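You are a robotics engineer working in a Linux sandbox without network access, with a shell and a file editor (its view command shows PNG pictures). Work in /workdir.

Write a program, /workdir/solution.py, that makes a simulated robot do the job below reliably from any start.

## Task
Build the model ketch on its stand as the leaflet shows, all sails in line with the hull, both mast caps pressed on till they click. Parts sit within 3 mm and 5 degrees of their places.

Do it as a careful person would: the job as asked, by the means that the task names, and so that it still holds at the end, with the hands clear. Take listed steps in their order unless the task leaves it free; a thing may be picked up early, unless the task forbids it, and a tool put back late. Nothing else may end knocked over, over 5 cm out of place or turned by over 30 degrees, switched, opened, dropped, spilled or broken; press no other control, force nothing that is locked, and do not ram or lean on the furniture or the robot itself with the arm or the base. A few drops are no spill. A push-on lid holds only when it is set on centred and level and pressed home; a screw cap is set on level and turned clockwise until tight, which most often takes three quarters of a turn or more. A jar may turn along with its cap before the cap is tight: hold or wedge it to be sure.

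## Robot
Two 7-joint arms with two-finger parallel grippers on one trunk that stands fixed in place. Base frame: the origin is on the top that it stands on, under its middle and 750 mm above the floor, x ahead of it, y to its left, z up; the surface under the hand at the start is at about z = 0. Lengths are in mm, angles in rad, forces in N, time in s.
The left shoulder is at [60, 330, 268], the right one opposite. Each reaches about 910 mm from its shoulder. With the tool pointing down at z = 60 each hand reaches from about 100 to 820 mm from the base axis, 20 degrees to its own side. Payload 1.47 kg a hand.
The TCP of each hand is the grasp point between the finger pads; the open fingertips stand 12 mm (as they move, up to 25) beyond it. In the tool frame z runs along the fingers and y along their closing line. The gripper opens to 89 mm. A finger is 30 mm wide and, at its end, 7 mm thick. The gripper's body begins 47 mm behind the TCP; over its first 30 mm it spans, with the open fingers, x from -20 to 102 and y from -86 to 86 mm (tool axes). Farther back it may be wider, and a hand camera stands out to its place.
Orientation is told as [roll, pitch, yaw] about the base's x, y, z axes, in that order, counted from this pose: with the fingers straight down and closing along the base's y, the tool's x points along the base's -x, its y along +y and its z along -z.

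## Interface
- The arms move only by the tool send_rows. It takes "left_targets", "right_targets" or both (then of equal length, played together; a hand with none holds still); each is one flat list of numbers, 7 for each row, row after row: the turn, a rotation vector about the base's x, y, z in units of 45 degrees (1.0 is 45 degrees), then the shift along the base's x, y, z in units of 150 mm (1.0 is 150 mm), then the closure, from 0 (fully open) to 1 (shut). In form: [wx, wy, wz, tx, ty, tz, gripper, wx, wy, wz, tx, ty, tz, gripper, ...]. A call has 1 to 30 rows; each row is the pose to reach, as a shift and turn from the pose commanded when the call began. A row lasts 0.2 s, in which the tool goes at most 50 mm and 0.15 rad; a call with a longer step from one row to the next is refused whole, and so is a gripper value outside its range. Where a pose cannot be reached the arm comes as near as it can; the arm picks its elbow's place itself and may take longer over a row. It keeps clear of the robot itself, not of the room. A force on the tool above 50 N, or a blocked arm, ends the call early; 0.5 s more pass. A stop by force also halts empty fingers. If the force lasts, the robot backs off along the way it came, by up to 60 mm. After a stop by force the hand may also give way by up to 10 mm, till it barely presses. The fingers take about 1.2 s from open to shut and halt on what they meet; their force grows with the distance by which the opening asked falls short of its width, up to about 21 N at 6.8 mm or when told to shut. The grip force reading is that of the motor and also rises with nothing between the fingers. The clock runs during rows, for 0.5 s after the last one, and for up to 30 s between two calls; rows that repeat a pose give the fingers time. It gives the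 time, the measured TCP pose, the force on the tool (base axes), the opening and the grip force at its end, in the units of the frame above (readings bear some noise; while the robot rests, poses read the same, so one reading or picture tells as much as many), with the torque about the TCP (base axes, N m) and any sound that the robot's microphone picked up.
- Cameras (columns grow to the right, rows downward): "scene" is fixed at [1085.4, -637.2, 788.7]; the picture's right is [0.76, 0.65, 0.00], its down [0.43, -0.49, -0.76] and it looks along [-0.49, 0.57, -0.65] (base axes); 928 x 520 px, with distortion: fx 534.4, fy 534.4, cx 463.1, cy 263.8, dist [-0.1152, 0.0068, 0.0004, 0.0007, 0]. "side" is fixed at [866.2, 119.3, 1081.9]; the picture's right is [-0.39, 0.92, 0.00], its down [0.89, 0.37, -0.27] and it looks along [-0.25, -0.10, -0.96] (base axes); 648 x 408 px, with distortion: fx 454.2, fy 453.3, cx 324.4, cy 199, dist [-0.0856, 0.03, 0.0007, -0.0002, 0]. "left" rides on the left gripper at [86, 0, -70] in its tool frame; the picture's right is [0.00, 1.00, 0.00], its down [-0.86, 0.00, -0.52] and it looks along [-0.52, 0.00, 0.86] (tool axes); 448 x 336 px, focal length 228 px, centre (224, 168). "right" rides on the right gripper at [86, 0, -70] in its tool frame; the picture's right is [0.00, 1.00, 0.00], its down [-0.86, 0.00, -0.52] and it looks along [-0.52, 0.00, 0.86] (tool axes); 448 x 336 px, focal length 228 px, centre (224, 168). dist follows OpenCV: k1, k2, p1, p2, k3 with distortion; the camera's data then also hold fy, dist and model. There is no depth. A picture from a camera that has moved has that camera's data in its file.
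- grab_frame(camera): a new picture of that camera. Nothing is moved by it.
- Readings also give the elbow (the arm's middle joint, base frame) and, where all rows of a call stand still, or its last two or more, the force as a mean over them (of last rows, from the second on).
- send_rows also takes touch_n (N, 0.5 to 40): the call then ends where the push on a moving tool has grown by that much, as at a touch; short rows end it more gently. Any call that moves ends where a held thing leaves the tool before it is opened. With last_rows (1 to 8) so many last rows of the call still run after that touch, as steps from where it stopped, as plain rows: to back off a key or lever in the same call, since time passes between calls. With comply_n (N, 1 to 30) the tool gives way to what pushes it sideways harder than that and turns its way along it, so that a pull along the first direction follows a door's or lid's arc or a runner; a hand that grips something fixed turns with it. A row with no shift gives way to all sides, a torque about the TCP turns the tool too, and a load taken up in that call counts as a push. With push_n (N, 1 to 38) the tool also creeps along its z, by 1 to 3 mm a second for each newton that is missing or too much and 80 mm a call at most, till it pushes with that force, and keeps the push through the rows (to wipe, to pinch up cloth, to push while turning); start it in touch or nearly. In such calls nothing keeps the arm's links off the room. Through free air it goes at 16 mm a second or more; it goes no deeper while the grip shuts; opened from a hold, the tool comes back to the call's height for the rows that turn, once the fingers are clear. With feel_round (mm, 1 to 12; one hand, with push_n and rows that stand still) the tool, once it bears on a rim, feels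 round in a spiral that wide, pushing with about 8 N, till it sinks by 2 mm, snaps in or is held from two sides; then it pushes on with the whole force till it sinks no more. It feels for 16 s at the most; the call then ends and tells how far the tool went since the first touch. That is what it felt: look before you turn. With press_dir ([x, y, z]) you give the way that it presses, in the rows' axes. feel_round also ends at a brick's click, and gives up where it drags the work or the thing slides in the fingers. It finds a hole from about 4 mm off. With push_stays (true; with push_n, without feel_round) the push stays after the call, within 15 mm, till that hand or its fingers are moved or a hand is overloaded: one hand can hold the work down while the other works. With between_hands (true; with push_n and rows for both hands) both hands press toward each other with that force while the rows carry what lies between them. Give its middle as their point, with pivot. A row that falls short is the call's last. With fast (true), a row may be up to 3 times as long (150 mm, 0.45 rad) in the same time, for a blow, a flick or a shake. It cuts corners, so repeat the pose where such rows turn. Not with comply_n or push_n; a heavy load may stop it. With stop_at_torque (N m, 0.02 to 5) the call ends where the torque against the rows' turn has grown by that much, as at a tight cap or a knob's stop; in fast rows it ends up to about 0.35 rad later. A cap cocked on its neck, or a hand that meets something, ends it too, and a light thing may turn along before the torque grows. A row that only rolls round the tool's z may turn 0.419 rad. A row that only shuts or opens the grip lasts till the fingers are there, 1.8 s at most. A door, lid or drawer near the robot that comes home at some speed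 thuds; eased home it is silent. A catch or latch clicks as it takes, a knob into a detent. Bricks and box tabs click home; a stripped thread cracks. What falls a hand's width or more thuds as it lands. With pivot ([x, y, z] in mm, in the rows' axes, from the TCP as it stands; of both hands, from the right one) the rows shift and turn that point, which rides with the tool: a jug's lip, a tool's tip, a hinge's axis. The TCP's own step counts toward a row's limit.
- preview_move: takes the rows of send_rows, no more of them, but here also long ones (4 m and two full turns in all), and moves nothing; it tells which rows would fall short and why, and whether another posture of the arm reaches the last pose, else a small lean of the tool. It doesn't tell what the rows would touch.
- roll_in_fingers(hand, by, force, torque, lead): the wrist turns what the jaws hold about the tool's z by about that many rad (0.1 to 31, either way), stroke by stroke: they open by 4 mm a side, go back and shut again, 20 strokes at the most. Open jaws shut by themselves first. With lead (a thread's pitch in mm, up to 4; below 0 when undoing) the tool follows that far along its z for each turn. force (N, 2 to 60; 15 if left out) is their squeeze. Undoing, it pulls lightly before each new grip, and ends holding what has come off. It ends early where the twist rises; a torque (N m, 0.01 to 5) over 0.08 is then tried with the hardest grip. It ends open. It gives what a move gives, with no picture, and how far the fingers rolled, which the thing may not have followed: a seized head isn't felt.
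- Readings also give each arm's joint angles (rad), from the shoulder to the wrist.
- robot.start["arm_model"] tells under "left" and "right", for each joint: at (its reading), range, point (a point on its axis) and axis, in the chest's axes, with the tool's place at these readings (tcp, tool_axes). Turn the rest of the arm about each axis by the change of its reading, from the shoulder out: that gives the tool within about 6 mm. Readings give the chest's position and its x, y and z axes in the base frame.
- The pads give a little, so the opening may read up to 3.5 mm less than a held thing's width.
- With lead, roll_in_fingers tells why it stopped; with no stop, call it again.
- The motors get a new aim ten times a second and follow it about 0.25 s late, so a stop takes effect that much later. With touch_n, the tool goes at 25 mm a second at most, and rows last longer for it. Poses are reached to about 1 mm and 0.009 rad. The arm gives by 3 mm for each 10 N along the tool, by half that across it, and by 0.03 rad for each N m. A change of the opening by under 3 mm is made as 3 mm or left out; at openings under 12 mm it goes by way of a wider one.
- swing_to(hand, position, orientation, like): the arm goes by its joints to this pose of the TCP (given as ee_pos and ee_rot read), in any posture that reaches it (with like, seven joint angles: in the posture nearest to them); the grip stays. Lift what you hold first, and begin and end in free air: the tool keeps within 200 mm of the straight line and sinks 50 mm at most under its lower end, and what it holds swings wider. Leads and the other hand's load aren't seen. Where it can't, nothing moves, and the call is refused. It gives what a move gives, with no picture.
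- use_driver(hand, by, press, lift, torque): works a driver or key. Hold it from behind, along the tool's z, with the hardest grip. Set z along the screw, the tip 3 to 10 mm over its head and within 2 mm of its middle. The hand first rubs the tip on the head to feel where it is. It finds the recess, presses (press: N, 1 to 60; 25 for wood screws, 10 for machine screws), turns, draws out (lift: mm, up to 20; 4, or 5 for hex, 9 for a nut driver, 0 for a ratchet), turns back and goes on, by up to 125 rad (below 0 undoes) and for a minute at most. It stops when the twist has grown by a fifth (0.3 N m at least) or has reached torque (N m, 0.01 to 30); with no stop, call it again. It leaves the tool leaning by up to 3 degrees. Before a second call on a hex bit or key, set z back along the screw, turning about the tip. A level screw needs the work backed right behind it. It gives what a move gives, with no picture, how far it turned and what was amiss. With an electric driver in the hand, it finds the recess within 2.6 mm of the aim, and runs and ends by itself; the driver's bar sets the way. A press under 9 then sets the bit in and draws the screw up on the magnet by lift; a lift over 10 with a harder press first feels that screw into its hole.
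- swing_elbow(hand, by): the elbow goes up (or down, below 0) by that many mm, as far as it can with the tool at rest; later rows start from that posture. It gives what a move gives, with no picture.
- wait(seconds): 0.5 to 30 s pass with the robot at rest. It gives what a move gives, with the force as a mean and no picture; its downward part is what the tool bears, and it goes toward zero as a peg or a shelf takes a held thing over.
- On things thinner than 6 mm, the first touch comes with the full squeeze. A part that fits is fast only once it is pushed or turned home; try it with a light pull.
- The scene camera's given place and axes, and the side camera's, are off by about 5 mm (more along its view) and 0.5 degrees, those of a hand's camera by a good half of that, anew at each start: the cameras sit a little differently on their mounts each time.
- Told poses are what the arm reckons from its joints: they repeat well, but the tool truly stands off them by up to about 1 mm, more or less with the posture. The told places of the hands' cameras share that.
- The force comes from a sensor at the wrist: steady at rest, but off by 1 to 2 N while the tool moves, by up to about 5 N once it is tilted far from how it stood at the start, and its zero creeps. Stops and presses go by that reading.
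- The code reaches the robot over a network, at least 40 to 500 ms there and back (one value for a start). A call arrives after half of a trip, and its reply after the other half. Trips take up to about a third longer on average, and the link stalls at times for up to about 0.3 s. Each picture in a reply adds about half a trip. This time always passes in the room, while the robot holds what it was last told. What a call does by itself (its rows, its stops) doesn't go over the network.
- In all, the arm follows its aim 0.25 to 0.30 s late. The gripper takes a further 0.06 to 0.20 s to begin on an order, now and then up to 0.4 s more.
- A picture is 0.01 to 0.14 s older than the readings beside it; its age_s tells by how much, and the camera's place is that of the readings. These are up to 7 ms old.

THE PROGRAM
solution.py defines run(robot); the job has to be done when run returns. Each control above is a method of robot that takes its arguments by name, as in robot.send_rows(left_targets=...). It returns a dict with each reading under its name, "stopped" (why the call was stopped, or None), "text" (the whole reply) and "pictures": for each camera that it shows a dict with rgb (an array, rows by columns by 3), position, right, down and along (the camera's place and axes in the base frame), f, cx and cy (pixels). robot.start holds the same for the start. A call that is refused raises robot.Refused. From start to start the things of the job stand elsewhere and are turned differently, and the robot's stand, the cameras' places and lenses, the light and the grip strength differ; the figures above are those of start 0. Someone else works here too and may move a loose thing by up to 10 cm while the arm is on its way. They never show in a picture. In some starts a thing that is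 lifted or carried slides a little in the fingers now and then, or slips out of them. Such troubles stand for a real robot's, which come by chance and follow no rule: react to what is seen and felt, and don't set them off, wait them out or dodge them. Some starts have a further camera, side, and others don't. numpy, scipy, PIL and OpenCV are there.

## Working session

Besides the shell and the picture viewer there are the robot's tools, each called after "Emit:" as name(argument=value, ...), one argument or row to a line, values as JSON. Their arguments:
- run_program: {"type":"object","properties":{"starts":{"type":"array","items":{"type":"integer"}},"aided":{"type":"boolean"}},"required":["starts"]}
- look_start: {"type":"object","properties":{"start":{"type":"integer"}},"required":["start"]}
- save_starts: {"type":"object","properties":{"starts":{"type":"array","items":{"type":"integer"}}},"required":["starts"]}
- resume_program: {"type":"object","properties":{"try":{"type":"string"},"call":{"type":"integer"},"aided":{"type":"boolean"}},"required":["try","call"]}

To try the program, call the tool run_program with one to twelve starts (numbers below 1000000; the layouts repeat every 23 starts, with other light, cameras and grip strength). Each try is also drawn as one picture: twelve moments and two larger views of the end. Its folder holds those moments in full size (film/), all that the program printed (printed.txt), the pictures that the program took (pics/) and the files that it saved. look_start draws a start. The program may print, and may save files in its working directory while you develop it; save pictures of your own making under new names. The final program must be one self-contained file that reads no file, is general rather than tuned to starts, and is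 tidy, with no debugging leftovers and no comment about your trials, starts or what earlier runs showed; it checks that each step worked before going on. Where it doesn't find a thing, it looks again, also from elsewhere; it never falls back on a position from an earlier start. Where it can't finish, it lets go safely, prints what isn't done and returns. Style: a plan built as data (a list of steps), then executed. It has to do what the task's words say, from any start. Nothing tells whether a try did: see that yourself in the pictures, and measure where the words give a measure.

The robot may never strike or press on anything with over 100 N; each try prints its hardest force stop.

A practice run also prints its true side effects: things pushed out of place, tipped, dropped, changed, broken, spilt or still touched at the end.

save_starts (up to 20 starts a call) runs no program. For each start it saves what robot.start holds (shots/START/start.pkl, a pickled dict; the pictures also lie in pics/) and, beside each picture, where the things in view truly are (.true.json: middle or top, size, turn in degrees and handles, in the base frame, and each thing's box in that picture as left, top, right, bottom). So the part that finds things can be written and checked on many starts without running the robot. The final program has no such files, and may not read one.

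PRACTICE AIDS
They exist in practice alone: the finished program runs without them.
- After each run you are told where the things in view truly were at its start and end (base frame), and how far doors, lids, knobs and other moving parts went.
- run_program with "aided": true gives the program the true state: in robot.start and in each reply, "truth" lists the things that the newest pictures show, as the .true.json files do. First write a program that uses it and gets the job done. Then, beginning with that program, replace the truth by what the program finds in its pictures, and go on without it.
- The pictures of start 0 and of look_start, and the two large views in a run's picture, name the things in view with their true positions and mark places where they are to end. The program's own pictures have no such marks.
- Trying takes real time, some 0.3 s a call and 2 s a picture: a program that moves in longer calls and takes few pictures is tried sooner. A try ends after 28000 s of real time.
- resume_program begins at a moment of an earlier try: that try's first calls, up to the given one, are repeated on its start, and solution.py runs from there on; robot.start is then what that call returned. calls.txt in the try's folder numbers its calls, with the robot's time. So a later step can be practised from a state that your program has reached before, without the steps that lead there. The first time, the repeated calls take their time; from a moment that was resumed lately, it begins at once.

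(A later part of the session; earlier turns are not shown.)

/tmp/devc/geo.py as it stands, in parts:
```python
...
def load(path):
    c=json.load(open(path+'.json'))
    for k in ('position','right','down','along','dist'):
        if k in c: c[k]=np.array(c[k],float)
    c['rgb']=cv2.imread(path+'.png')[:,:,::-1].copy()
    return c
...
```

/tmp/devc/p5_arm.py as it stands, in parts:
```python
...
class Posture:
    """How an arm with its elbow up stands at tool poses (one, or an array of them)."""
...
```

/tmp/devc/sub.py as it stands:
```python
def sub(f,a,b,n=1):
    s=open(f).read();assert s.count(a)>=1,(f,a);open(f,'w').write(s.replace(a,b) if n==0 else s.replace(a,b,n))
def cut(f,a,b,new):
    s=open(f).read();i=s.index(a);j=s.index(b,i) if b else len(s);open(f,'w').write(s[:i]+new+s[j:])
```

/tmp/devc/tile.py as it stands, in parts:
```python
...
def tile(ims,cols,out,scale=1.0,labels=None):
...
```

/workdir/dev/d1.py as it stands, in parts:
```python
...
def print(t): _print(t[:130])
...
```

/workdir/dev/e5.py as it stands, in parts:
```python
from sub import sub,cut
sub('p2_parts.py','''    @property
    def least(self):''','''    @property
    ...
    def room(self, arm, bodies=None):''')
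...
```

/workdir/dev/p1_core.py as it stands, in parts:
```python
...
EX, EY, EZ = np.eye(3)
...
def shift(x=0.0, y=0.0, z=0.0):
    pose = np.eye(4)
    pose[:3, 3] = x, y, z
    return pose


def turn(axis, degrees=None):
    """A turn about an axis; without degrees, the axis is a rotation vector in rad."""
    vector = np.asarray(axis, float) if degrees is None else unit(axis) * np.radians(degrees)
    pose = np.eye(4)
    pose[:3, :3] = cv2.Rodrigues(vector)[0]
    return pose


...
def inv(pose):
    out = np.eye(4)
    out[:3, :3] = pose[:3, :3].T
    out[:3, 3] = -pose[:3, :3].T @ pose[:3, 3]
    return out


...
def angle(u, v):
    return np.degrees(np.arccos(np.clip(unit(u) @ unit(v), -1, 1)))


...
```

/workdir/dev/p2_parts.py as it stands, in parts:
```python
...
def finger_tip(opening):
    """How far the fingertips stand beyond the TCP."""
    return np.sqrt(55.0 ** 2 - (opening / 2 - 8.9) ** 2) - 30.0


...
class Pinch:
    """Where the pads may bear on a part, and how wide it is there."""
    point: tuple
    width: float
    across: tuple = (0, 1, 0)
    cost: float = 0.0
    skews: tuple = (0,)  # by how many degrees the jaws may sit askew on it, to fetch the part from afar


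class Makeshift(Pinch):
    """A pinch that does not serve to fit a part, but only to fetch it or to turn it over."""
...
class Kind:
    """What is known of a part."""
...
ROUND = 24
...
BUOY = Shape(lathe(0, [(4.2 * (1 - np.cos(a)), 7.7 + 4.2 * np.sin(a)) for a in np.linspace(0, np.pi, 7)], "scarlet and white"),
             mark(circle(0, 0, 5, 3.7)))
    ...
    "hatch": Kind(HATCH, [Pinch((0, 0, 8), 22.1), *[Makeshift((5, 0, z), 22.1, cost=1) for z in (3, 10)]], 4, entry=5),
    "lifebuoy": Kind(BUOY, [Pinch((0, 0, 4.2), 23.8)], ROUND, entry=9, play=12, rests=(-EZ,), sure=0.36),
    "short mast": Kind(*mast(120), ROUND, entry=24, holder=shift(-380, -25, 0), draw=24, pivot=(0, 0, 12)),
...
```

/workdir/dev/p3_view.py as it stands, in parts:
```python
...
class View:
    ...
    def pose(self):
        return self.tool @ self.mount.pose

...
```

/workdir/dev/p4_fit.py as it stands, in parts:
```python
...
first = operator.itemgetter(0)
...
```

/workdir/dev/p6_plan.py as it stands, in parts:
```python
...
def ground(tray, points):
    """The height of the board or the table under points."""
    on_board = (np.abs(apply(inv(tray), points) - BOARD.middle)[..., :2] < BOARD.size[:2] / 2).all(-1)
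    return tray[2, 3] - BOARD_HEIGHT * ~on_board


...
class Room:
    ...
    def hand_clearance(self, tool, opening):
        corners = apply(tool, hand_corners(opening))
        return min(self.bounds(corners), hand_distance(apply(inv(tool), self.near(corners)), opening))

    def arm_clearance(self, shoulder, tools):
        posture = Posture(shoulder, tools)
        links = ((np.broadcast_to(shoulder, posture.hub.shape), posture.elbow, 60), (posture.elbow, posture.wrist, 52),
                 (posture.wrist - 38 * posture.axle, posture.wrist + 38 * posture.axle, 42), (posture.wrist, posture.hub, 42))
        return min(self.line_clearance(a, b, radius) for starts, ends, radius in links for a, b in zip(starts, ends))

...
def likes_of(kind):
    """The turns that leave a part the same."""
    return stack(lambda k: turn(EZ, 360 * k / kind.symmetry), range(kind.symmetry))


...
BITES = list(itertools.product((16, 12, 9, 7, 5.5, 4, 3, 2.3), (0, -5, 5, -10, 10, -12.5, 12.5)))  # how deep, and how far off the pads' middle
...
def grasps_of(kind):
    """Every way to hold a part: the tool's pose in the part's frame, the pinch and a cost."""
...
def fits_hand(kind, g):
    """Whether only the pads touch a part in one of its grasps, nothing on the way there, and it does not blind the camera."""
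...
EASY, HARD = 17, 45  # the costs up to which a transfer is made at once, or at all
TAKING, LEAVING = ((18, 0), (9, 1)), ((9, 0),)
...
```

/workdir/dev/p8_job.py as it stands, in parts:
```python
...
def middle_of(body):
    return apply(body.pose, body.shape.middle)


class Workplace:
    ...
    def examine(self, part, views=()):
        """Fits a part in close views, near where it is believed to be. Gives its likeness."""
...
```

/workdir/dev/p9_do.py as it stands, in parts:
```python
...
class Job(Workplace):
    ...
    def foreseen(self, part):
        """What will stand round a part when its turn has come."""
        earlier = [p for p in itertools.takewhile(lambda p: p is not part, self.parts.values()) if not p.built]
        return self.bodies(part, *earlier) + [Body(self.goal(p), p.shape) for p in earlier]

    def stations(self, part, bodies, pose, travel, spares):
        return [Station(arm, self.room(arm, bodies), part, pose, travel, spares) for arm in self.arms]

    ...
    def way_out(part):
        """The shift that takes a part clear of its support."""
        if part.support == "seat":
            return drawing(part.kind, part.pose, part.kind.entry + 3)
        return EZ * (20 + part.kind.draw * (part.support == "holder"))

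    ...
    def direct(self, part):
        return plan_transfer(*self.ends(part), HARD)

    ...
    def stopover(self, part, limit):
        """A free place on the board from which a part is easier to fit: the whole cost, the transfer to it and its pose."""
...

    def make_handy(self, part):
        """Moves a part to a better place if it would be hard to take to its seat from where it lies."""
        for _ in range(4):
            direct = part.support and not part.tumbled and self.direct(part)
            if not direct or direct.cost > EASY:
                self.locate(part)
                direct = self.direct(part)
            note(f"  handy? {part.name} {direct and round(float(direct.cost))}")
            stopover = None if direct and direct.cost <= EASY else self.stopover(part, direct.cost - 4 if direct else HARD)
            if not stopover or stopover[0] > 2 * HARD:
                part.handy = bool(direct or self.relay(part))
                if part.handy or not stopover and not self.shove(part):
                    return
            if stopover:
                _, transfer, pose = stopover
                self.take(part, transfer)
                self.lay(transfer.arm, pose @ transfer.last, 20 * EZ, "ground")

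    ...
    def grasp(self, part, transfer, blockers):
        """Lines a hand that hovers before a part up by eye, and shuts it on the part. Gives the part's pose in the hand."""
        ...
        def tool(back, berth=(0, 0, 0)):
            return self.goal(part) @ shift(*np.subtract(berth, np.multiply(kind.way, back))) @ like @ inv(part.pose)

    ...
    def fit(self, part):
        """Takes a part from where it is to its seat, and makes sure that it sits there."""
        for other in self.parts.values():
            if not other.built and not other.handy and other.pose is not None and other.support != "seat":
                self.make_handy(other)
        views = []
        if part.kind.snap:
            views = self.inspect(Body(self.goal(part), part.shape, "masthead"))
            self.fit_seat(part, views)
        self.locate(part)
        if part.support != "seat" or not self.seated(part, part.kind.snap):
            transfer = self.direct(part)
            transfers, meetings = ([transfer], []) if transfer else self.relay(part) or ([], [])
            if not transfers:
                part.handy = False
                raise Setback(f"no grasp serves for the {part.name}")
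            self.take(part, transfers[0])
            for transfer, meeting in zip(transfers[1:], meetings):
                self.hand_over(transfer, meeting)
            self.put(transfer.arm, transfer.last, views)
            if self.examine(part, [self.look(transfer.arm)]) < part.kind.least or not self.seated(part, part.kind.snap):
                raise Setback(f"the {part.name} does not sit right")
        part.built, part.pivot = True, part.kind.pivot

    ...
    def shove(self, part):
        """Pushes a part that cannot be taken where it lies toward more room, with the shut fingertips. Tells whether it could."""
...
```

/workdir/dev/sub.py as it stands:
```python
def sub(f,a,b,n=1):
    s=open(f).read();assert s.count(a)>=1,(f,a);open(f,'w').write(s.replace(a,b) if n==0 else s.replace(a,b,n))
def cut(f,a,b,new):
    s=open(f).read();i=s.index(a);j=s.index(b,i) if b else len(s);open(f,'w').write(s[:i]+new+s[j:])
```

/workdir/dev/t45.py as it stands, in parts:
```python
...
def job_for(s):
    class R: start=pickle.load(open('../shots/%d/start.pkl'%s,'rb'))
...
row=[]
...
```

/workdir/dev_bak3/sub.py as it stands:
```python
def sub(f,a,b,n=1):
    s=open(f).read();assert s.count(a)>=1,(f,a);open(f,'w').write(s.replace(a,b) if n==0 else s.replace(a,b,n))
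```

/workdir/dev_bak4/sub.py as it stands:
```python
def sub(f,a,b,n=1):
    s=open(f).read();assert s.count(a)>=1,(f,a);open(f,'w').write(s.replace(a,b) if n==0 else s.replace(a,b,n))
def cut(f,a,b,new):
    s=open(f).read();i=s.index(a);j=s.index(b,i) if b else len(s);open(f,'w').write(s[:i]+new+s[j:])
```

```bash
cd /workdir; ls shots | tr '\n' ' '; ls shots/9 shots/9/pics; python - <<'E'
import json,glob,cv2,numpy as np
for s in (9,5):
    f=sorted(glob.glob('shots/%d/pics/*scene*.true.json'%s));
    d=json.load(open(f[0]));d=d if isinstance(d,list) else d.get('things',d)
    print(s,[(t['name'],t.get('centre'),t.get('yaw'),t.get('tilt')) for t in d])
ims=[cv2.imread(sorted(glob.glob('shots/%d/pics/*scene*.png'%s))[0]) for s in (9,5)]
cv2.imwrite('v/a.png',np.vstack([cv2.resize(i,(928,int(i.shape[0]*928/i.shape[1]))) for i in ims]))
E
```

```text
0 1 10 11 12 14 15 16 17 18 19 2 20 21 22 23 24 28 29 3 32 33 4 5 55 6 7 8 9 shots/9:
pics
start.pkl

shots/9/pics:
000_left.json
000_left.png
000_left.true.json
000_right.json
000_right.png
000_right.true.json
000_scene.json
000_scene.png
000_scene.true.json
000_side.json
000_side.png
000_side.true.json
9 [('red lower hull', [730.0, -328.0, 28.0], 90.0, 0), ('blue upper hull', [726.0, 131.0, 34.0], 90.0, 0), ('rudder', [656.0, -451.0, 49.0], 92.0, 2), ('bowsprit', [651.0, 210.0, 25.0], -30.0, 90), ('deck cabin', [534.0, -321.0, 25.0], 89.0, 0), ('lifebuoy', [586.0, -252.0, 15.0], 138.0, 0), ('water cask', [769.0, -115.0, 21.0], -52.0, 0), ('dinghy', [578.0, 58.0, 19.0], -171.0, 0), ('fore hatch', [576.0, -299.0, 18.0], -15.0, 0), ('long mast', [575.0, 296.0, 109.0], 90.0, 0), ('short mast', [581.0, -494.0, 71.0], 90.0, 0), ('large sail', [497.0, -387.0, 75.0], 122.0, 1), ('topsail', [460.0, 256.0, 42.0], 90.0, 0), ('small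 sail', [548.0, -398.0, 62.0], 87.0, 1), ('foresail', [541.0, 189.0, 84.0], 91.0, 3), ('mast cap', [707.0, -93.0, 18.0], -3.0, 90)]
5 [('red lower hull', [825.0, -330.0, 28.0], 90.0, 0), ('blue upper hull', [823.0, 119.0, 34.0], 90.0, 0), ('rudder', [750.0, -452.0, 49.0], 90.0, 3), ('bowsprit', [750.0, 209.0, 25.0], -76.0, 90), ('deck cabin', [706.0, -571.0, 15.0], -115.0, 0), ('lifebuoy', [856.0, -77.0, 15.0], 157.0, 0), ('water cask', [672.0, 40.0, 21.0], 34.0, 0), ('dinghy', [714.0, -297.0, 19.0], -40.0, 0), ('fore hatch', [735.0, -12.0, 18.0], 45.0, 0), ('long mast', [675.0, 295.0, 109.0], 90.0, 0), ('short mast', [675.0, -495.0, 71.0], 90.0, 0), ('large sail', [560.0, -396.0, 75.0], 90.0, 1), ('topsail', [560.0, 256.0, 42.0], 90.0, 1), ('small sail', [645.0, -399.0, 63.0], 90.0, 1), ('foresail', [640.0, 188.0, 84.0], 90.0, 2), ('mast cap', [669.0, 103.0, 18.0], -166.0, 90)]
```

View /workdir/v/a.png

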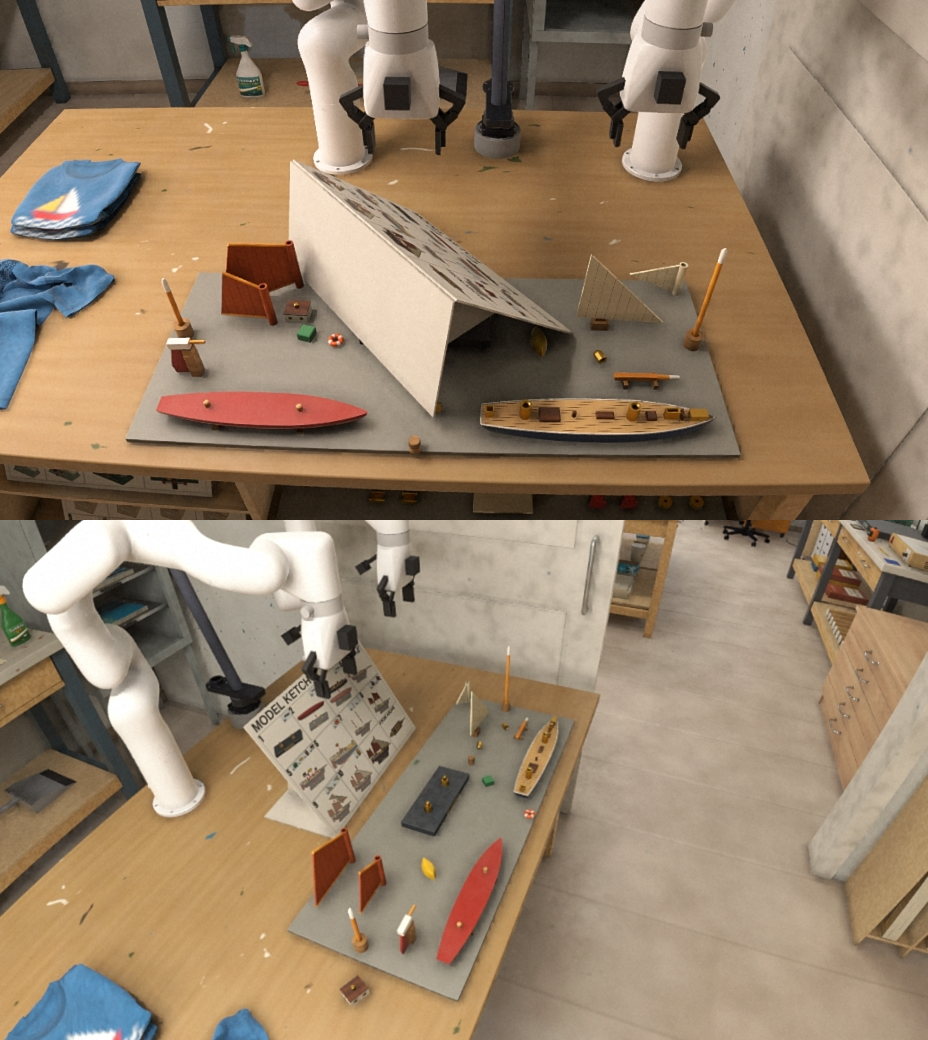

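```bash
cd /workdir/dev; sed -n 140,390p p6_plan.py; cat t45.py
```

```text
@cache
def grasps_of(kind):
    """Every way to hold a part: the tool's pose in the part's frame, the pinch and a cost."""
    found = []
    for pinch in kind.pinches:
        frame = shift(*pinch.point) @ align(EY, pinch.across) @ TOOL_DOWN
        for flip, lean, skew in itertools.product((0, 180), np.arange(-180, 180, 7.5), pinch.skews):
            turned = frame @ turn(EZ, flip) @ turn(EY, lean) @ turn(EX, skew)
            for bite, offset in BITES:
                depth = bite + pinch.width / 2 * abs(np.sin(np.radians(skew)))
                cost = pinch.cost + abs(skew) / 3 + (offset / 8) ** 2 + (max(0, 13 - bite) / 5) ** 2 + 3 * (abs(offset) > 10) + 3 * (bite < 3)
                found.append((turned @ shift(offset, 0, depth - finger_tip(pinch.width)), pinch, cost))
    poses, pinches, costs = zip(*found)
    return np.array(poses), pinches, np.array(costs)


@cache
def skews_of(kind):
    """For each grasp of a part, the sine of the angle by which the jaws sit askew."""
    grasps, pinches, _ = grasps_of(kind)
    return np.linalg.norm(np.cross(grasps[:, :3, 1], [pinch.across for pinch in pinches]), axis=1).round(3)


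@cache
def makeshifts_of(kind):
    return np.array([isinstance(pinch, Makeshift) for pinch in grasps_of(kind)[1]])


@cache
def fits_hand(kind, g):
    """Whether only the pads touch a part in one of its grasps, nothing on the way there, and it does not blind the camera."""
    grasps, pinches, _ = grasps_of(kind)
    points = apply(inv(grasps[g]), kind.shape.skin[0])
    if np.linalg.norm(points - LENS, axis=1).min() < 38:
        return False
    return all(hand_distance(points + back * EZ, pinches[g].width + 6 + 20 * skews_of(kind)[g]) >= 1 for back in (0, 30))


def close_to(grasps, g, distance):
    """The grasps that differ from one only in their bite, and by less than a distance."""
    alike = g - g % len(BITES) + np.arange(len(BITES))
    return alike[np.linalg.norm((grasps[alike] - grasps[g])[:, :3, 3], axis=1) < distance]


def turned_alike(poses, other):
    """Which poses are turned by less than about 22 degrees from another."""
    return (poses[:, :3, :3] * other[:3, :3]).sum((1, 2)) > 2.85


def tightness(clearance):
    return (np.maximum(0, 6 - clearance) / 3.3) ** 2


class Station:
    """One end of a transfer: what it costs an arm to hold a part at a pose, with each grasp and each like turn.

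    travel: the shift that takes the part out of that place. spares: how much wider than the part the jaws may open, and the cost.
    """

    def __init__(self, arm, room, part, pose, travel, spares):
        kind, shunned = part.kind, part.misses if spares is TAKING else ()
        self.arm, self.room, self.kind, self.pose, self.travel, self.spares = arm, room, kind, pose, travel, spares
        self.grasps, pinches, _ = grasps_of(kind)
        self.widths = widths = np.array([pinch.width for pinch in pinches])
        self.turns = likes_of(kind)
        if kind.symmetry == ROUND:
            self.turns = turn(EZ * np.arctan2(pose[2, 1], pose[2, 0])) @ self.turns
        self.costs = np.full((len(widths), len(self.turns)), np.inf)
        self.openings, self.advances = {}, np.zeros(self.costs.shape, np.float32)
        tips = np.stack([np.c_[np.full(len(widths), x), y * widths / 2, finger_tip(widths)] for x in (-15.5, 15.5) for y in (-1, 1)], 1)
        for k, like in enumerate(self.turns):
            tools = pose @ like @ self.grasps
            tilt = np.degrees(np.arccos(-tools[:, 2, 2].clip(-1, 1)))
            good = np.flatnonzero(tilt < (93 if part.tumbled else 70))
            corners = tips[good] @ tools[good, :3, :3].transpose(0, 2, 1) + tools[good, None, :3, 3]
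            height = (corners[..., 2] - ground(room.tray, corners)).min(1)
            self.advances[good, k] = tightness(height)
            good = good[(height >= 0.5) & ((tools[good, 2, :3] @ PALM.corners.T).min(1) + tools[good, 2, 3] > 0)]
            drawn = tools[good]
            drawn[:, :3, 3] += travel
            strain = np.maximum(Posture(arm.shoulder, tools[good]).strain, Posture(arm.shoulder, drawn).strain)
            self.costs[good, k] = strain + (tilt[good] / 35) ** 2 + self.advances[good, k] + 5 * makeshifts_of(kind)[good] * (not part.tumbled)
            for other in shunned:
                self.costs[:, k] += 4 * turned_alike(tools, other)

    def examine(self, g, k):
        """Adds to a cost what it lacks for want of room. Tells whether that was still to do."""
        if (g, k) in self.openings:
            return False
        tool, width = self.pose @ self.turns[k] @ self.grasps[g], self.widths[g]
        backs = [tool @ shift(z=-back) for back in (0, 15, 35, BACK_OFF)]
        draws = [shift(*self.travel * s) @ tool for s in np.linspace(0, 1, int(np.linalg.norm(self.travel) / 20) + 2)[1:]]
        draws.append(shift(z=10) @ draws[-1])
        extra, room, self.openings[g, k] = np.inf, -np.inf, None
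        for spare, cost in self.spares:
            opening, least = min(FULL_OPENING, max(14, width + spare)), FAR
            for pose, jaws in [(tool, width), *[(p, opening) for p in backs], *[(p, width) for p in draws]]:
                least = min(least, self.room.hand_clearance(pose, jaws))
                if least < 0.5:
                    break
            room, cost = max(room, least), cost + tightness(least)
            if least >= 0.5 and cost < extra:
                extra, self.openings[g, k] = cost, opening
        if extra < np.inf:
            poses = np.array(backs + draws)
            room = self.room.arm_clearance(self.arm.shoulder, poses)
            extra += ((FAR - room) / 15) ** 2 if room > 0 and Posture(self.arm.shoulder, poses).possible(3).all() else np.inf
            camera = draws[-1] @ self.arm.mount.pose
            extra += 2 * (self.room.line_clearance(camera[:3, 3], apply(camera, 70 * EZ), 12) < 0)
        self.costs[g, k] += max(0, extra - self.advances[g, k])
        self.costs[close_to(self.grasps, g, -room), k] = np.inf  # what stops one grasp also stops those close to it
        return True


WALL = 740.0
EASY, HARD = 17, 45  # the costs up to which a transfer is made at once, or at all
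TAKING, LEAVING = ((18, 0), (9, 1)), ((9, 0),)


@dataclass(eq=False)
class Transfer:
    """How one arm takes a part from where it is to where it is to go."""
    arm: Arm
    pinch: Pinch
    grasp: np.ndarray  # the tool in the part's frame
    first: np.ndarray  # the like pose of the part that is taken as its own, from its present one
    last: np.ndarray  # the like pose that it is brought to, from the goal
    opening: float
    cost: float


def drawing(kind, pose, distance):
    """The shift that takes a part at a pose out of its seat."""
    return -pose[:3, :3] @ kind.way * distance


def plan_transfer(takes, leaves, limit):
    """About the cheapest way to bring a part from one place to another, given as a station for each arm; None if all cost too much."""
    best = None
    for take, leave in zip(takes, leaves):
        grasps, pinches, costs = grasps_of(take.kind)
        totals = costs + take.costs.min(1) + leave.costs.min(1)
        while totals.min() < limit:
            g = totals.argmin()
            i, j = take.costs[g].argmin(), leave.costs[g].argmin()
            if costs[g] + take.costs[g, i] + leave.costs[g, j] <= totals[g]:
                if not fits_hand(take.kind, g):
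                    totals[g] = np.inf
                    continue
                take.examine(g, i)
                if np.isfinite(take.costs[g, i]):
                    leave.examine(g, j)
                total = costs[g] + take.costs[g, i] + leave.costs[g, j]
                if total < limit:
                    best = Transfer(take.arm, pinches[g], grasps[g], take.turns[i], leave.turns[j], take.openings[g, i], total)
                    limit = 0.9 * total - 0.2
            totals[g] = costs[g] + take.costs[g].min() + leave.costs[g].min()
    return best


def hand_bodies(tool, opening):
    return [Body(tool, PALM)] + [Body(tool @ pose, FINGER_BULK) for pose in finger_poses(opening)]


def hand_gap(one, other):
    """How near a hand comes to another one that holds the part, on its way to its own grasp or from it."""
    points = np.concatenate([apply(inv(one.grasp) @ body.pose, body.shape.skin[0]) for body in hand_bodies(other.grasp, other.pinch.width)])
    return min(hand_distance(points + back * EZ, opening)
               for back, opening in ((0, one.opening), (0, one.pinch.width), (20, one.opening), (45, one.opening)))


def choices(arm, kind, station=None, giver=None):
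    """The grasps that serve at a station, or else in free air, and beside a giving hand: the cheapest first, no two alike."""
    grasps, pinches, costs = grasps_of(kind)
    extras = station.costs if station else np.zeros((len(costs), 1))
    totals = np.where(skews_of(kind) > 0, np.inf, costs + extras.min(1))
    if giver:
        totals[grasps[:, :3, 2] @ giver.grasp[:3, 2] > 0.5] = np.inf
    while totals.min() < HARD:
        g = totals.argmin()
        k = extras[g].argmin()
        hand = Transfer(arm, pinches[g], grasps[g], np.eye(4), np.eye(4), max(14, pinches[g].width + 9), totals[g])
        if costs[g] + extras[g, k] > totals[g]:
            totals[g] = costs[g] + extras[g, k]
        elif not fits_hand(kind, g):
            totals[g] = np.inf
        elif giver and (lack := 6 - min(hand_gap(hand, giver), hand_gap(giver, hand))) > 0:
            totals[close_to(grasps, g, lack + 3)] = np.inf
        elif not (station and station.examine(g, k)):
            yield replace(hand, first=station.turns[k], last=station.turns[k], opening=station.openings[g, k]) if station else hand
            totals[turned_alike(grasps, grasps[g]) & (np.linalg.norm((grasps - grasps[g])[:, :3, 3], axis=1) < 14)] = np.inf


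MEETINGS = np.array([shift(x, 0, z) @ turn(EZ, yaw) @ turn(EX, roll) @ turn(EY, pitch) for x, z, yaw, roll, pitch in
                     itertools.product((380, 460), (380, 450), (-20, 0, 20), (-20, 0, 20), range(0, 360, 15))])


def meeting_of(giver, taker, shape, room):
    """The pose of a part at which one hand best takes it from the other, and the cost; None if that cannot be done."""
    left, right = sorted((giver, taker), key=lambda hand: hand.arm.side)
    poses = MEETINGS @ align((right.grasp - left.grasp)[:3, 2], EY) @ shift(*-(left.grasp + right.grasp)[:3, 3] / 2)
    costs = 0
    for hand in (left, right):
        tools = poses @ hand.grasp
        costs += np.maximum(*(Posture(hand.arm.shoulder, tools @ shift(z=-back)).strain for back in (0, BACK_OFF))) + 2 * (1 + tools[:, 2, 2])
    for k in np.argsort(costs)[:40]:
        tools = [poses[k] @ hand.grasp for hand in (left, right)]
        if costs[k] < 20 and min(room.clearance(poses[k], shape), *(room.hand_clearance(tool, FULL_OPENING) for tool in tools)) > 17:
            return poses[k], costs[k]
    return None


def plan_relay(takes, leaves):
    """A cheap way to pass a part from hand to hand, once or else twice, on its way between two places.

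    Gives each hand's transfer and the poses at which the hands meet; None if there is no way.
    """
    kind, room = takes[0].kind, takes[0].room

    def onward(hands, poses, cost, passes):
        station = next(leave for leave in leaves if leave.arm is not hands[-1].arm)
        for taker in itertools.islice(choices(station.arm, kind, None if passes > 1 else station, hands[-1]), 8 * passes):
            meeting = meeting_of(hands[-1], taker, kind.shape, room)
            if meeting:
                relay = [*hands, taker], [*poses, meeting[0]], cost + taker.cost + meeting[1]
                yield from onward(*relay, passes - 1) if passes > 1 else [relay]

    firsts = sorted((hand for take in takes for hand in itertools.islice(choices(take.arm, kind, take), 6)), key=lambda hand: hand.cost)
    for passes in (1, 2):
        found = [relay for hand in firsts[:12 // passes ** 2] for relay in itertools.islice(onward([hand], [], hand.cost, passes), 3)]
        if found:
            return min(found, key=operator.itemgetter(2))[:2]
    return None


def viewpoints(arm, target, distance, earlier):
    """Tool poses that aim the camera at a point, with their costs; directions taken earlier are shunned."""
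    aims = list(itertools.product(range(0, 360, 30), (-15, 0, 15, 30, 45), (1, 1.3, 1.7, 2.2)))
    poses = stack(lambda aim: turn(EZ, aim[0]) @ turn(EY, aim[1]) @ TOOL_DOWN, aims)
    cameras, scales = poses @ arm.mount.pose, np.array(aims)[:, 2]
    poses[:, :3, 3] = target - cameras[:, :3, 2] * distance * scales[:, None] - cameras[:, :3, 3]
    posture = Posture(arm.shoulder, poses)
    costs = posture.strain + 4 * (scales - 1) + np.abs(posture.wind - arm.wind) / 150 + 3 * (1 + cameras[:, 2, 2])
    costs += np.linalg.norm(poses[:, :3, 3] - arm.pose[:3, 3], axis=1) / 300
    for eye in earlier:
        costs += 6 * (1 - np.degrees(np.arccos((cameras[:, :3, 2] @ unit(target - eye)).clip(-1, 1))) / 45).clip(0)
    return poses, costs
"offline dry run of the whole plan from the truth files"
from t15 import *
import devlib,json
def T(s):
    out={}
    for f in sorted(glob.glob('/workdir/shots/%d/*.true.json'%s)+glob.glob('/workdir/shots/%d/*/*.true.json'%s)):
        t=json.load(open(f));t=t if isinstance(t,list) else t.get('things',t)
        for x in t:
            if 'centre' in x: out.setdefault(x['name'],x)
    return out
def job_for(s):
    class R: start=pickle.load(open('../shots/%d/start.pkl'%s,'rb'))
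    job=Job(R());t=T(s);m=t['long mast']['centre']
    job.set_board(shift(m[0]-25,m[1]-410,11)@turn(EZ,90));job.stand.pose=job.board.pose
    pic=R.start['pictures']['scene'];job.leaflet.pose=find_leaflet([View(pic,Body(camera_pose(pic)))],job.board.pose)
    for a in job.arms: a.pose=a.aim=job.home(a);a.wind=float(Posture(a.shoulder,a.pose).wind)
    for n in ('red hull','blue hull','cask','hatch','dinghy','cabin','lifebuoy','main cap'):
        p=job.parts[n];x=t[TN.get(n,n)];c=np.array(x['centre'],float)
        pose=shift(*c)@turn(EZ,x['yaw'])@(turn(EY,90) if x['tilt']>80 else np.eye(4))@shift(*-p.shape.middle)
        p.pose=lowered(p.shape,pose,ground(job.board.pose,c))
        if 5<x['tilt']<80:
            L=leaning(job.board.pose,p.shape,pose)
            if L: p.pose=min(L,key=lambda q:abs(angle(q[:3,2],EZ)-x['tilt']))
    return job
row=[]
devlib.note=lambda t,p=None: None
Job.locate=lambda s,p:None
def fly(job,arm,goal,what):
    try: route(arm,goal,job.room(arm))
    except NoWay: row.append('NOWAY(%s)'%what)
    arm.pose=arm.aim=goal;arm.wind=float(Posture(arm.shoulder,goal).wind)
def take(s,p,t):
    arm=t.arm;p.pose=p.pose@t.first;tool=p.pose@t.grasp;o=s.other(arm);o.pose=o.aim=s.home(o);o.wind=float(Posture(o.shoulder,o.pose).wind)
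    arm.opening=t.opening;fly(s,arm,tool@shift(z=-BACK_OFF),'to '+p.name)
    arm.pose=arm.aim=shift(*s.way_out(p))@tool;arm.opening=t.pinch.width
    p.pose,p.support,arm.held,p.handy=inv(t.grasp),None,p,False
def lay(s,arm,pose,tr,sup):
    p=arm.held;fly(s,arm,shift(z=20+25*p.kind.large)@pose@inv(p.pose),'lay '+p.name)
    arm.pose=arm.aim=pose@inv(p.pose)@shift(z=-BACK_OFF);arm.held=None;p.pose=pose;p.support=sup
    row.append('%s>%s'%(p.name[:5],middle_of(p)[:2].round().astype(int)))
Job.take=take;Job.lay=lay
if __name__=='__main__':
  for s in map(int,sys.argv[1:]):
    job=job_for(s);t0=time.time();row.clear()
    for p in job.parts.values():
        if p.pose is None: continue
        for o in job.parts.values():
            if not o.built and not o.handy and o.pose is not None: job.make_handy(o)
        tr=job.direct(p)
        if not tr or tr.cost>13: row.append('[%s %s]'%(p.name,tr and '%.0f'%tr.cost))
        if tr:
            take(job,p,tr);a=tr.arm;k=p.kind
            fly(job,a,shift(z=10)@job.goal(p)@shift(*np.subtract(k.berth,np.multiply(k.way,k.entry+3)))@tr.last@inv(p.pose),'put '+p.name)
            a.pose=a.aim=job.goal(p)@tr.last@inv(p.pose)@shift(z=-BACK_OFF);a.held=None
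        p.pose=job.goal(p);p.built=True;p.support='seat'
    print(s,*row,'%.0fs'%(time.time()-t0),flush=True)
```

```bash
cd /workdir/dev; cat > t63.py <<'E'
from t45 import *
job=job_for(5);p=job.parts['lifebuoy'];print(middle_of(p),(inv(job.board.pose)@p.pose)[:3,3])
G,P,C=grasps_of(p.kind)
for arm in job.arms:
    best=[]
    for like in likes_of(p.kind):
        tools=p.pose@like@G;po=Posture(arm.shoulder,tools);tilt=np.degrees(np.arccos(-tools[:,2,2]))
        w=23.8;tips=np.array([(x,y*w/2,finger_tip(w)) for x in(-15.5,15.5) for y in(-1,1)])
        cz=(tips@tools[:,:3,:3].transpose(0,2,1)+tools[:,None,:3,3]);h=(cz[...,2]-ground(job.board.pose,cz)).min(1)
        for g in np.flatnonzero((h>.5)&(tilt<80)&(po.span<660)&(np.abs(po.wind)<162)): best.append((po.span[g],po.bend[g],po.roll[g],po.wind[g],tilt[g],h[g],C[g],*BITES[g%len(BITES)],fits_hand(p.kind,g)))
    print(arm.side,len(best))
    for b in sorted(best)[:10]: print(np.round(b,1))
E
python t63.py; tail -12 ../runs/032_start5/log.txt | cut -c1-150
```

```text
[856.  -77.   15.2] [  38. -206.    0.]
left 32
[ 653.2   21.7  112.5 -119.7   75.     0.7   13.     2.3   12.5    1. ]
[653.2  21.7 112.5  60.3  75.    0.7  13.    2.3 -12.5   1. ]
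[ 653.2   21.7  112.5 -119.7   75.     0.7   13.     2.3   12.5    1. ]
[653.2  21.7 112.5  60.3  75.    0.7  13.    2.3 -12.5   1. ]
[653.8  21.7 112.5  60.2  75.    0.5   9.4   3.  -12.5   1. ]
[ 653.8   21.7  112.5 -119.8   75.     0.5    9.4    3.    12.5    1. ]
[653.8  21.7 112.5  60.2  75.    0.5   9.4   3.  -12.5   1. ]
[ 653.8   21.7  112.5 -119.8   75.     0.5    9.4    3.    12.5    1. ]
[655.6  18.2  90.6 -98.8  67.5   0.5  13.    2.3  12.5   1. ]
[655.6  18.2  90.6  81.2  67.5   0.5  13.    2.3 -12.5   1. ]
right 112
[605.1  28.9 154.5 160.7  75.    0.7  13.    2.3  12.5   1. ]
[605.1  28.9 154.5 -19.3  75.    0.7  13.    2.3 -12.5   1. ]
[605.1  28.9 154.5 -19.3  75.    0.7  13.    2.3 -12.5   1. ]
[605.1  28.9 154.5 160.7  75.    0.7  13.    2.3  12.5   1. ]
[605.6  26.8 169.1   8.4  75.    0.7  13.    2.3 -12.5   1. ]
[605.6  26.8 169.1   8.4  75.    0.7  13.    2.3 -12.5   1. ]
[605.8  28.8 154.4 160.6  75.    0.5   9.4   3.   12.5   1. ]
[605.8  28.8 154.4 -19.4  75.    0.5   9.4   3.  -12.5   1. ]
[605.8  28.8 154.4 -19.4  75.    0.5   9.4   3.  -12.5   1. ]
[605.8  28.8 154.4 160.6  75.    0.5   9.4   3.   12.5   1. ]
[1677/414 t1525 c714 v117]   review red hull 0.81 [0.5 0. ]
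[1694/415 t1555 c725 v119]     lead 0.58 0.25
[1694/415 t1555 c725 v119]   examined blue hull ground 2 views 0.57 (0.58) at [822.4 118.5  35.2] hd 90.0 tilt 0.8 TRUE [823.0, 120.0, 34.0] 90.0 0
[1695/415 t1555 c725 v119]   handy? blue hull None
[1725/424 t1587 c737 v121]     lead 0.59 0.00
[1725/424 t1587 c737 v121]   examined lifebuoy ground 2 views 0.54 (0.59) at [856.2 -76.7  15.1] hd 12.0 tilt 0.0 TRUE [856.0, -77.0, 15.0] 157.0 0
[1726/424 t1587 c737 v121]   handy? lifebuoy None
[1781/446 t1631 c750 v123]     lead 0.58 0.26
[1781/446 t1631 c750 v123]   examined blue hull ground 2 views 0.57 (0.58) at [822.5 118.6  34.8] hd 90.0 tilt 0.9 TRUE [823.0, 120.0, 34.0] 90.0 0
[1785/448 t1631 c750 v123] SETBACK no grasp serves for the blue hull
[1806/457 t1649 c760 v125]   review red hull 0.85 [0.7 0.1]
[1817/457 t1667 c765 v125] END
```

```bash
cd /workdir/dev; cat >> t63.py <<'E'
arm=job.arms[1];print('--')
tools=np.array([p.pose@turn(EZ,a)@g for a in range(0,360,5) for g in G[:len(BITES)*96]]);gi=np.tile(np.arange(len(BITES)*96),72)
po=Posture(arm.shoulder,tools);tilt=np.degrees(np.arccos(-tools[:,2,2]))
cz=(tips@tools[:,:3,:3].transpose(0,2,1)+tools[:,None,:3,3]);h=(cz[...,2]-ground(job.board.pose,cz)).min(1)
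for t in np.arange(22.5,76,7.5):
    ok=np.flatnonzero((h>.4)&(np.abs(tilt-t)<1)&(np.abs(po.wind)<162)&(po.roll<95)&(po.bend>17))
    if len(ok):
        g=ok[po.span[ok].argmin()];print(np.round((t,po.span[g],po.bend[g],po.roll[g],po.wind[g],h[g],*BITES[gi[g]%len(BITES)]),1))
print(R.start['arm_model']['right']['range'] if 0 else pickle.load(open('../shots/5/start.pkl','rb'))['arm_model']['right']['range'])
E
python t63.py | sed -n '/^--/,$p'; python t45.py 5 0 1 2 3 4 6 10 11 14 21
```

```text
--
[ 22.5 674.   52.3   0.3   0.8   0.9   2.3  12.5]
[ 30.  647.5  39.1   0.5   1.    0.7   2.3  12.5]
[ 37.5 625.7  18.5   1.2   1.7   0.5   2.3  12.5]
[ 45.  624.6  18.5  48.4 -65.8   0.5   2.3  12.5]
[ 52.5 626.   22.6  71.8  96.7   0.4   2.3  12.5]
[ 60.  622.1  24.4  94.1 116.8   0.5   2.3  12.5]
[  67.5  630.6   43.5   93.3 -118.2    0.5    2.3   12.5]
[ 75.  642.9  54.8  93.9 -60.5   0.7   2.3 -12.5]
[[-3.05433, 3.05433], [-2.02458, 2.05949], [-3.05433, 3.05433], [-0.05236, 3.15905], [-3.05433, 3.05433], [-1.65806, 3.10669], [-3.05433, 3.05433]]
5 red h>[ 450 -516] blue >[450 342] cask>[528 368] main >[372 186] [bowsprit 14] [lifebuoy None] [main cap 14] 240s
0 dingh>[430 132] cabin>[ 352 -518] main >[430 210] [dinghy 14] [main cap 13] 102s
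1 dingh>[ 454 -518] [main cap 15] 42sTraceback (most recent call last):
  File "/workdir/dev/p5_arm.py", line 94, in send
    self.read(self.robot.send_rows(**{f"{self.side}_targets": np.ravel(rows).tolist()}, **options))
              ^^^^^^^^^^^^^^^^^^^^
AttributeError: 'R' object has no attribute 'send_rows'

During handling of the above exception, another exception occurred:

Traceback (most recent call last):
  File "/workdir/dev/t45.py", line 48, in <module>
    if not o.built and not o.handy and o.pose is not None: job.make_handy(o)
                                                           ~~~~~~~~~~~~~~^^^
  File "/workdir/dev/p9_do.py", line 79, in make_handy
    if part.handy or not stopover and not self.shove(part):
                                          ~~~~~~~~~~^^^^^^
  File "/workdir/dev/p9_do.py", line 404, in shove
    arm, pose = self.reach_in(shift(z=2.5) @ poses, costs, 0, self.bodies(), sweep, part)
                ~~~~~~~~~~~~~^^^^^^^^^^^^^^^^^^^^^^^^^^^^^^^^^^^^^^^^^^^^^^^^^^^^^^^^^^^^
  File "/workdir/dev/p9_do.py", line 386, in reach_in
    self.move(arm, pose @ shift(z=-30), opening)
    ~~~~~~~~~^^^^^^^^^^^^^^^^^^^^^^^^^^^^^^^^^^^
  File "/workdir/dev/p8_job.py", line 141, in move
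    self.travel(other, self.home(other))
    ~~~~~~~~~~~^^^^^^^^^^^^^^^^^^^^^^^^^
  File "/workdir/dev/p8_job.py", line 157, in travel
    stopped = arm.travel(poses[1:-1:2] + poses[-1:])
  File "/workdir/dev/p5_arm.py", line 133, in travel
    stopped = self.follow(poses[start:start + 8])
  File "/workdir/dev/p5_arm.py", line 124, in follow
    return self.play(poses, **options)
           ~~~~~~~~~^^^^^^^^^^^^^^^^^^
  File "/workdir/dev/p5_arm.py", line 111, in play
    stopped = self.send(poses[start:start + 30], **options)
  File "/workdir/dev/p5_arm.py", line 95, in send
    except self.robot.Refused as refusal:
           ^^^^^^^^^^^^^^^^^^
AttributeError: 'R' object has no attribute 'Refused'
```

```bash
cd /workdir/dev; python - <<'E'
from sub import sub
sub('t45.py',"Job.take=take;","Job.shove=lambda s,p:row.append('SHOVE(%s)'%p.name)\nJob.take=take;")
E
export OMP_NUM_THREADS=1 OPENBLAS_NUM_THREADS=1; (timeout 560 python t45.py 2 3 4 6 10 11 14 21 > o1.txt 2>&1 &  timeout 560 python t45.py 7 8 12 15 16 17 18 19 20 22 > o2.txt 2>&1; wait); cat o1.txt o2.txt
```

```text
2 dingh>[482 318] SHOVE(cabin) SHOVE(cabin) SHOVE(cabin) cabin>[ 326 -618] 85s
3 main >[480 110] [main cap 13] 71s
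4 [main cap 14] 35s
6 lifeb>[ 510 -334] main >[ 536 -256] [cask 16] [main cap 16] 84s
10 blue >[426 418] dingh>[ 426 -518] main >[530 210] [lifebuoy 14] [main cap 15] 64s
11 main >[ 480 -306] [dinghy 20] [lifebuoy 23] [main cap 15] 68s
14 dingh>[510 108] [main cap 14] 53s
21 dingh>[ 376 -568] main >[480 160] [main cap 13] 73s
7 dingh>[430 132] [dinghy 14] [main cap 14] 57s
8 [blue hull 16] [main cap 13] 42s
12 dingh>[ 560 -284] [main cap 13] 37s
15 blue >[ 350 -618] dingh>[ 480 -306] main >[480 110] [main cap 13] 65s
16 [main cap 14] 36s
17 main >[510 108] [main cap 13] 71s
18 main >[480 160] [main cap 14] 67s
19 main >[480 210] [main cap 15] 91s
```

```bash
cd /workdir/dev; python - <<'E'
from sub import sub
sub('p2_parts.py','''    skews: tuple = (0,)  # by how many degrees the jaws may sit askew on it, to fetch the part from afar
''','''    skews: tuple = (0,)  # by how many degrees the jaws may sit askew on it, to fetch the part from afar
    pitch: float = 7.5  # the degrees between the leans of the hand that are tried
''')
sub('p2_parts.py','''Kind(BUOY, [Pinch((0, 0, 4.2), 23.8)], ROUND, entry=9, play=12, rests=(-EZ,), sure=0.36),''','''Kind(BUOY, [Pinch((0, 0, 4.2), 23.8), Makeshift((0, 0, 4.7), 23.8, pitch=2.5)], ROUND, entry=9, play=12, rests=(-EZ,),
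                     sure=0.36),''')
sub('p6_plan.py','np.arange(-180, 180, 7.5)','np.arange(-180, 180, pinch.pitch)')
sub('p9_do.py','''    def make_handy(self, part):
        """Moves a part to a better place if it would be hard to take to its seat from where it lies."""''','''    def make_handy(self, part, due):
        """Moves a part to a better place if it would be hard to take to its seat from where it lies. Only one that is due is pushed."""''')
sub('p9_do.py','not stopover and not self.shove(part)','not stopover and not (due and self.shove(part))')
sub('p9_do.py','self.make_handy(other)','self.make_handy(other, other is part)')
sub('t45.py','job.make_handy(o)','job.make_handy(o,o is p)')
E
grep -n "make_handy" t*.py x*.py | cut -c1-100
cat > t64.py <<'E'
from t45 import *
job=job_for(5);p=job.parts['lifebuoy'];p0=p.pose
for dx in (0,2,-2,-10):
    p.pose=shift(dx)@p0;t0=time.time();d=job.direct(p);t1=time.time();s=job.stopover(p,HARD)
    if s:
        t=s[1];tool=p.pose@t.first@t.grasp;po=Posture(t.arm.shoulder,np.array([tool,tool@shift(z=-60)]))
        print(dx,d and d.cost,'%.1f'%s[0],t.arm.side,'tilt %.0f'%angle(tool[:3,2],-EZ),po.span,po.bend,po.roll,po.wind,t.grasp[:3,3],s[2][:3,3],'%.0f %.0fs'%(t1-t0,time.time()-t1))
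    else: print(dx,d,None,'%.0f %.0fs'%(t1-t0,time.time()-t1))
E
python t64.py
```

```text
t22.py:1:"offline: make_handy with stubs"
t22.py:18:            if not o.built and not o.handy and o.pose is not None: job.make_handy(o)
t34.py:39:        job.make_handy(p);locate(p);d=job.direct(p);R=None if d else job.relay(p)
t45.py:49:            if not o.built and not o.handy and o.pose is not None: job.make_handy(o,o is p
0 None None 3 10s
2 None None 2 10s
-2 None None 2 11s
-10 26.012515073048853 54.8 right tilt 48 [627.37 595.15] [31.84 31.85] [60.36 65.62] [-85.13 -92.67] [ 8.23  0.   29.2 ] [450. 186.   0.] 2 13s
```

```bash
cd /workdir/dev; cat > t65.py <<'E'
from t45 import *
job=job_for(5);p=job.parts['lifebuoy'];G,P,C=grasps_of(p.kind)
st=job.stations(p,job.foreseen(p),p.pose,job.way_out(p),TAKING)[1]
idx=np.argwhere(np.isfinite(st.costs));print(len(idx))
for g,k in sorted(idx.tolist(),key=lambda i:st.costs[i[0],i[1]]+C[i[0]])[:24]:
    tool=p.pose@st.turns[k]@G[g];po=Posture(st.arm.shoulder,np.array([tool,tool@shift(z=-60),shift(z=30)@tool]));c=st.costs[g,k];st.examine(g,k)
    print(BITES[g%56],'t%.1f'%angle(tool[:3,2],-EZ),po.span.round(),po.bend.round(),po.roll.round(),'%.1f %.1f'%(c+C[g],st.costs[g,k]+C[g]),fits_hand(p.kind,g),'%.1f'%st.room.hand_clearance(tool,23.8),'%.1f'%st.room.arm_clearance(st.arm.shoulder,tool[None]))
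E
python t65.py
```

```text
174
(2.3, 12.5) t37.5 [629. 591. 626.] [21. 17. 23.] [19. 24. 18.] 20.9 inf True 0.5 -11.5
(2.3, 12.5) t37.5 [629. 591. 626.] [21. 17. 23.] [19. 24. 18.] 20.9 inf True 0.5 -11.5
(2.3, 12.5) t37.5 [626. 586. 623.] [19. 14. 21.] [ 8. 11.  8.] 21.0 inf True 0.5 -8.3
(2.3, 12.5) t37.5 [626. 586. 623.] [19. 14. 21.] [ 8. 11.  8.] 21.0 inf True 0.5 -8.3
(2.3, 12.5) t37.5 [634. 600. 632.] [27. 23. 29.] [28. 34. 27.] 21.0 inf True 0.5 -8.8
(2.3, 12.5) t37.5 [634. 600. 632.] [27. 23. 29.] [28. 34. 27.] 21.0 inf True 0.5 -8.8
(2.3, -12.5) t37.5 [634. 600. 632.] [27. 23. 29.] [28. 34. 27.] 21.4 inf True 0.5 -8.8
(2.3, -12.5) t37.5 [634. 600. 632.] [27. 23. 29.] [28. 34. 27.] 21.4 inf True 0.5 -8.8
(2.3, 12.5) t37.5 [640. 608. 638.] [33. 29. 34.] [32. 38. 31.] 21.4 inf True 0.5 -31.6
(2.3, 12.5) t37.5 [640. 608. 638.] [33. 29. 34.] [32. 38. 31.] 21.4 inf True 0.5 -31.6
(2.3, -12.5) t37.5 [640. 608. 638.] [33. 29. 34.] [32. 38. 31.] 21.4 inf True 0.5 -31.6
(2.3, -12.5) t37.5 [640. 608. 638.] [33. 29. 34.] [32. 38. 31.] 21.4 inf True 0.5 -31.6
(3, 12.5) t35.0 [633. 596. 631.] [25. 19. 26.] [6. 8. 6.] 22.2 inf True 0.5 -12.8
(3, 12.5) t35.0 [633. 596. 631.] [25. 19. 26.] [6. 8. 6.] 22.2 inf True 0.5 -12.8
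(3, 12.5) t35.0 [635. 599. 633.] [27. 22. 28.] [15. 18. 14.] 22.3 inf True 0.5 -18.7
(3, 12.5) t35.0 [635. 599. 633.] [27. 22. 28.] [15. 18. 14.] 22.3 inf True 0.5 -18.7
(2.3, -12.5) t37.5 [629. 591. 626.] [21. 17. 23.] [19. 24. 18.] 23.0 inf True 0.5 -11.5
(2.3, -12.5) t37.5 [629. 591. 626.] [21. 17. 23.] [19. 24. 18.] 23.0 inf True 0.5 -11.5
(3, 12.5) t55.0 [630. 596. 626.] [33. 34. 33.] [75. 81. 73.] 24.0 inf True 0.5 -15.3
(3, 12.5) t55.0 [630. 596. 626.] [33. 34. 33.] [75. 81. 73.] 24.0 inf True 0.5 -15.3
(3, 12.5) t57.5 [629. 593. 624.] [33. 35. 33.] [80. 87. 79.] 24.2 inf True 0.5 -14.7
(3, 12.5) t57.5 [629. 593. 624.] [33. 35. 33.] [80. 87. 79.] 24.2 inf True 0.5 -14.7
(3, 12.5) t60.0 [627. 591. 622.] [34. 36. 34.] [86. 92. 84.] 24.5 inf True 0.5 -14.6
(3, 12.5) t60.0 [627. 591. 622.] [34. 36. 34.] [86. 92. 84.] 24.5 inf True 0.5 -14.6
```

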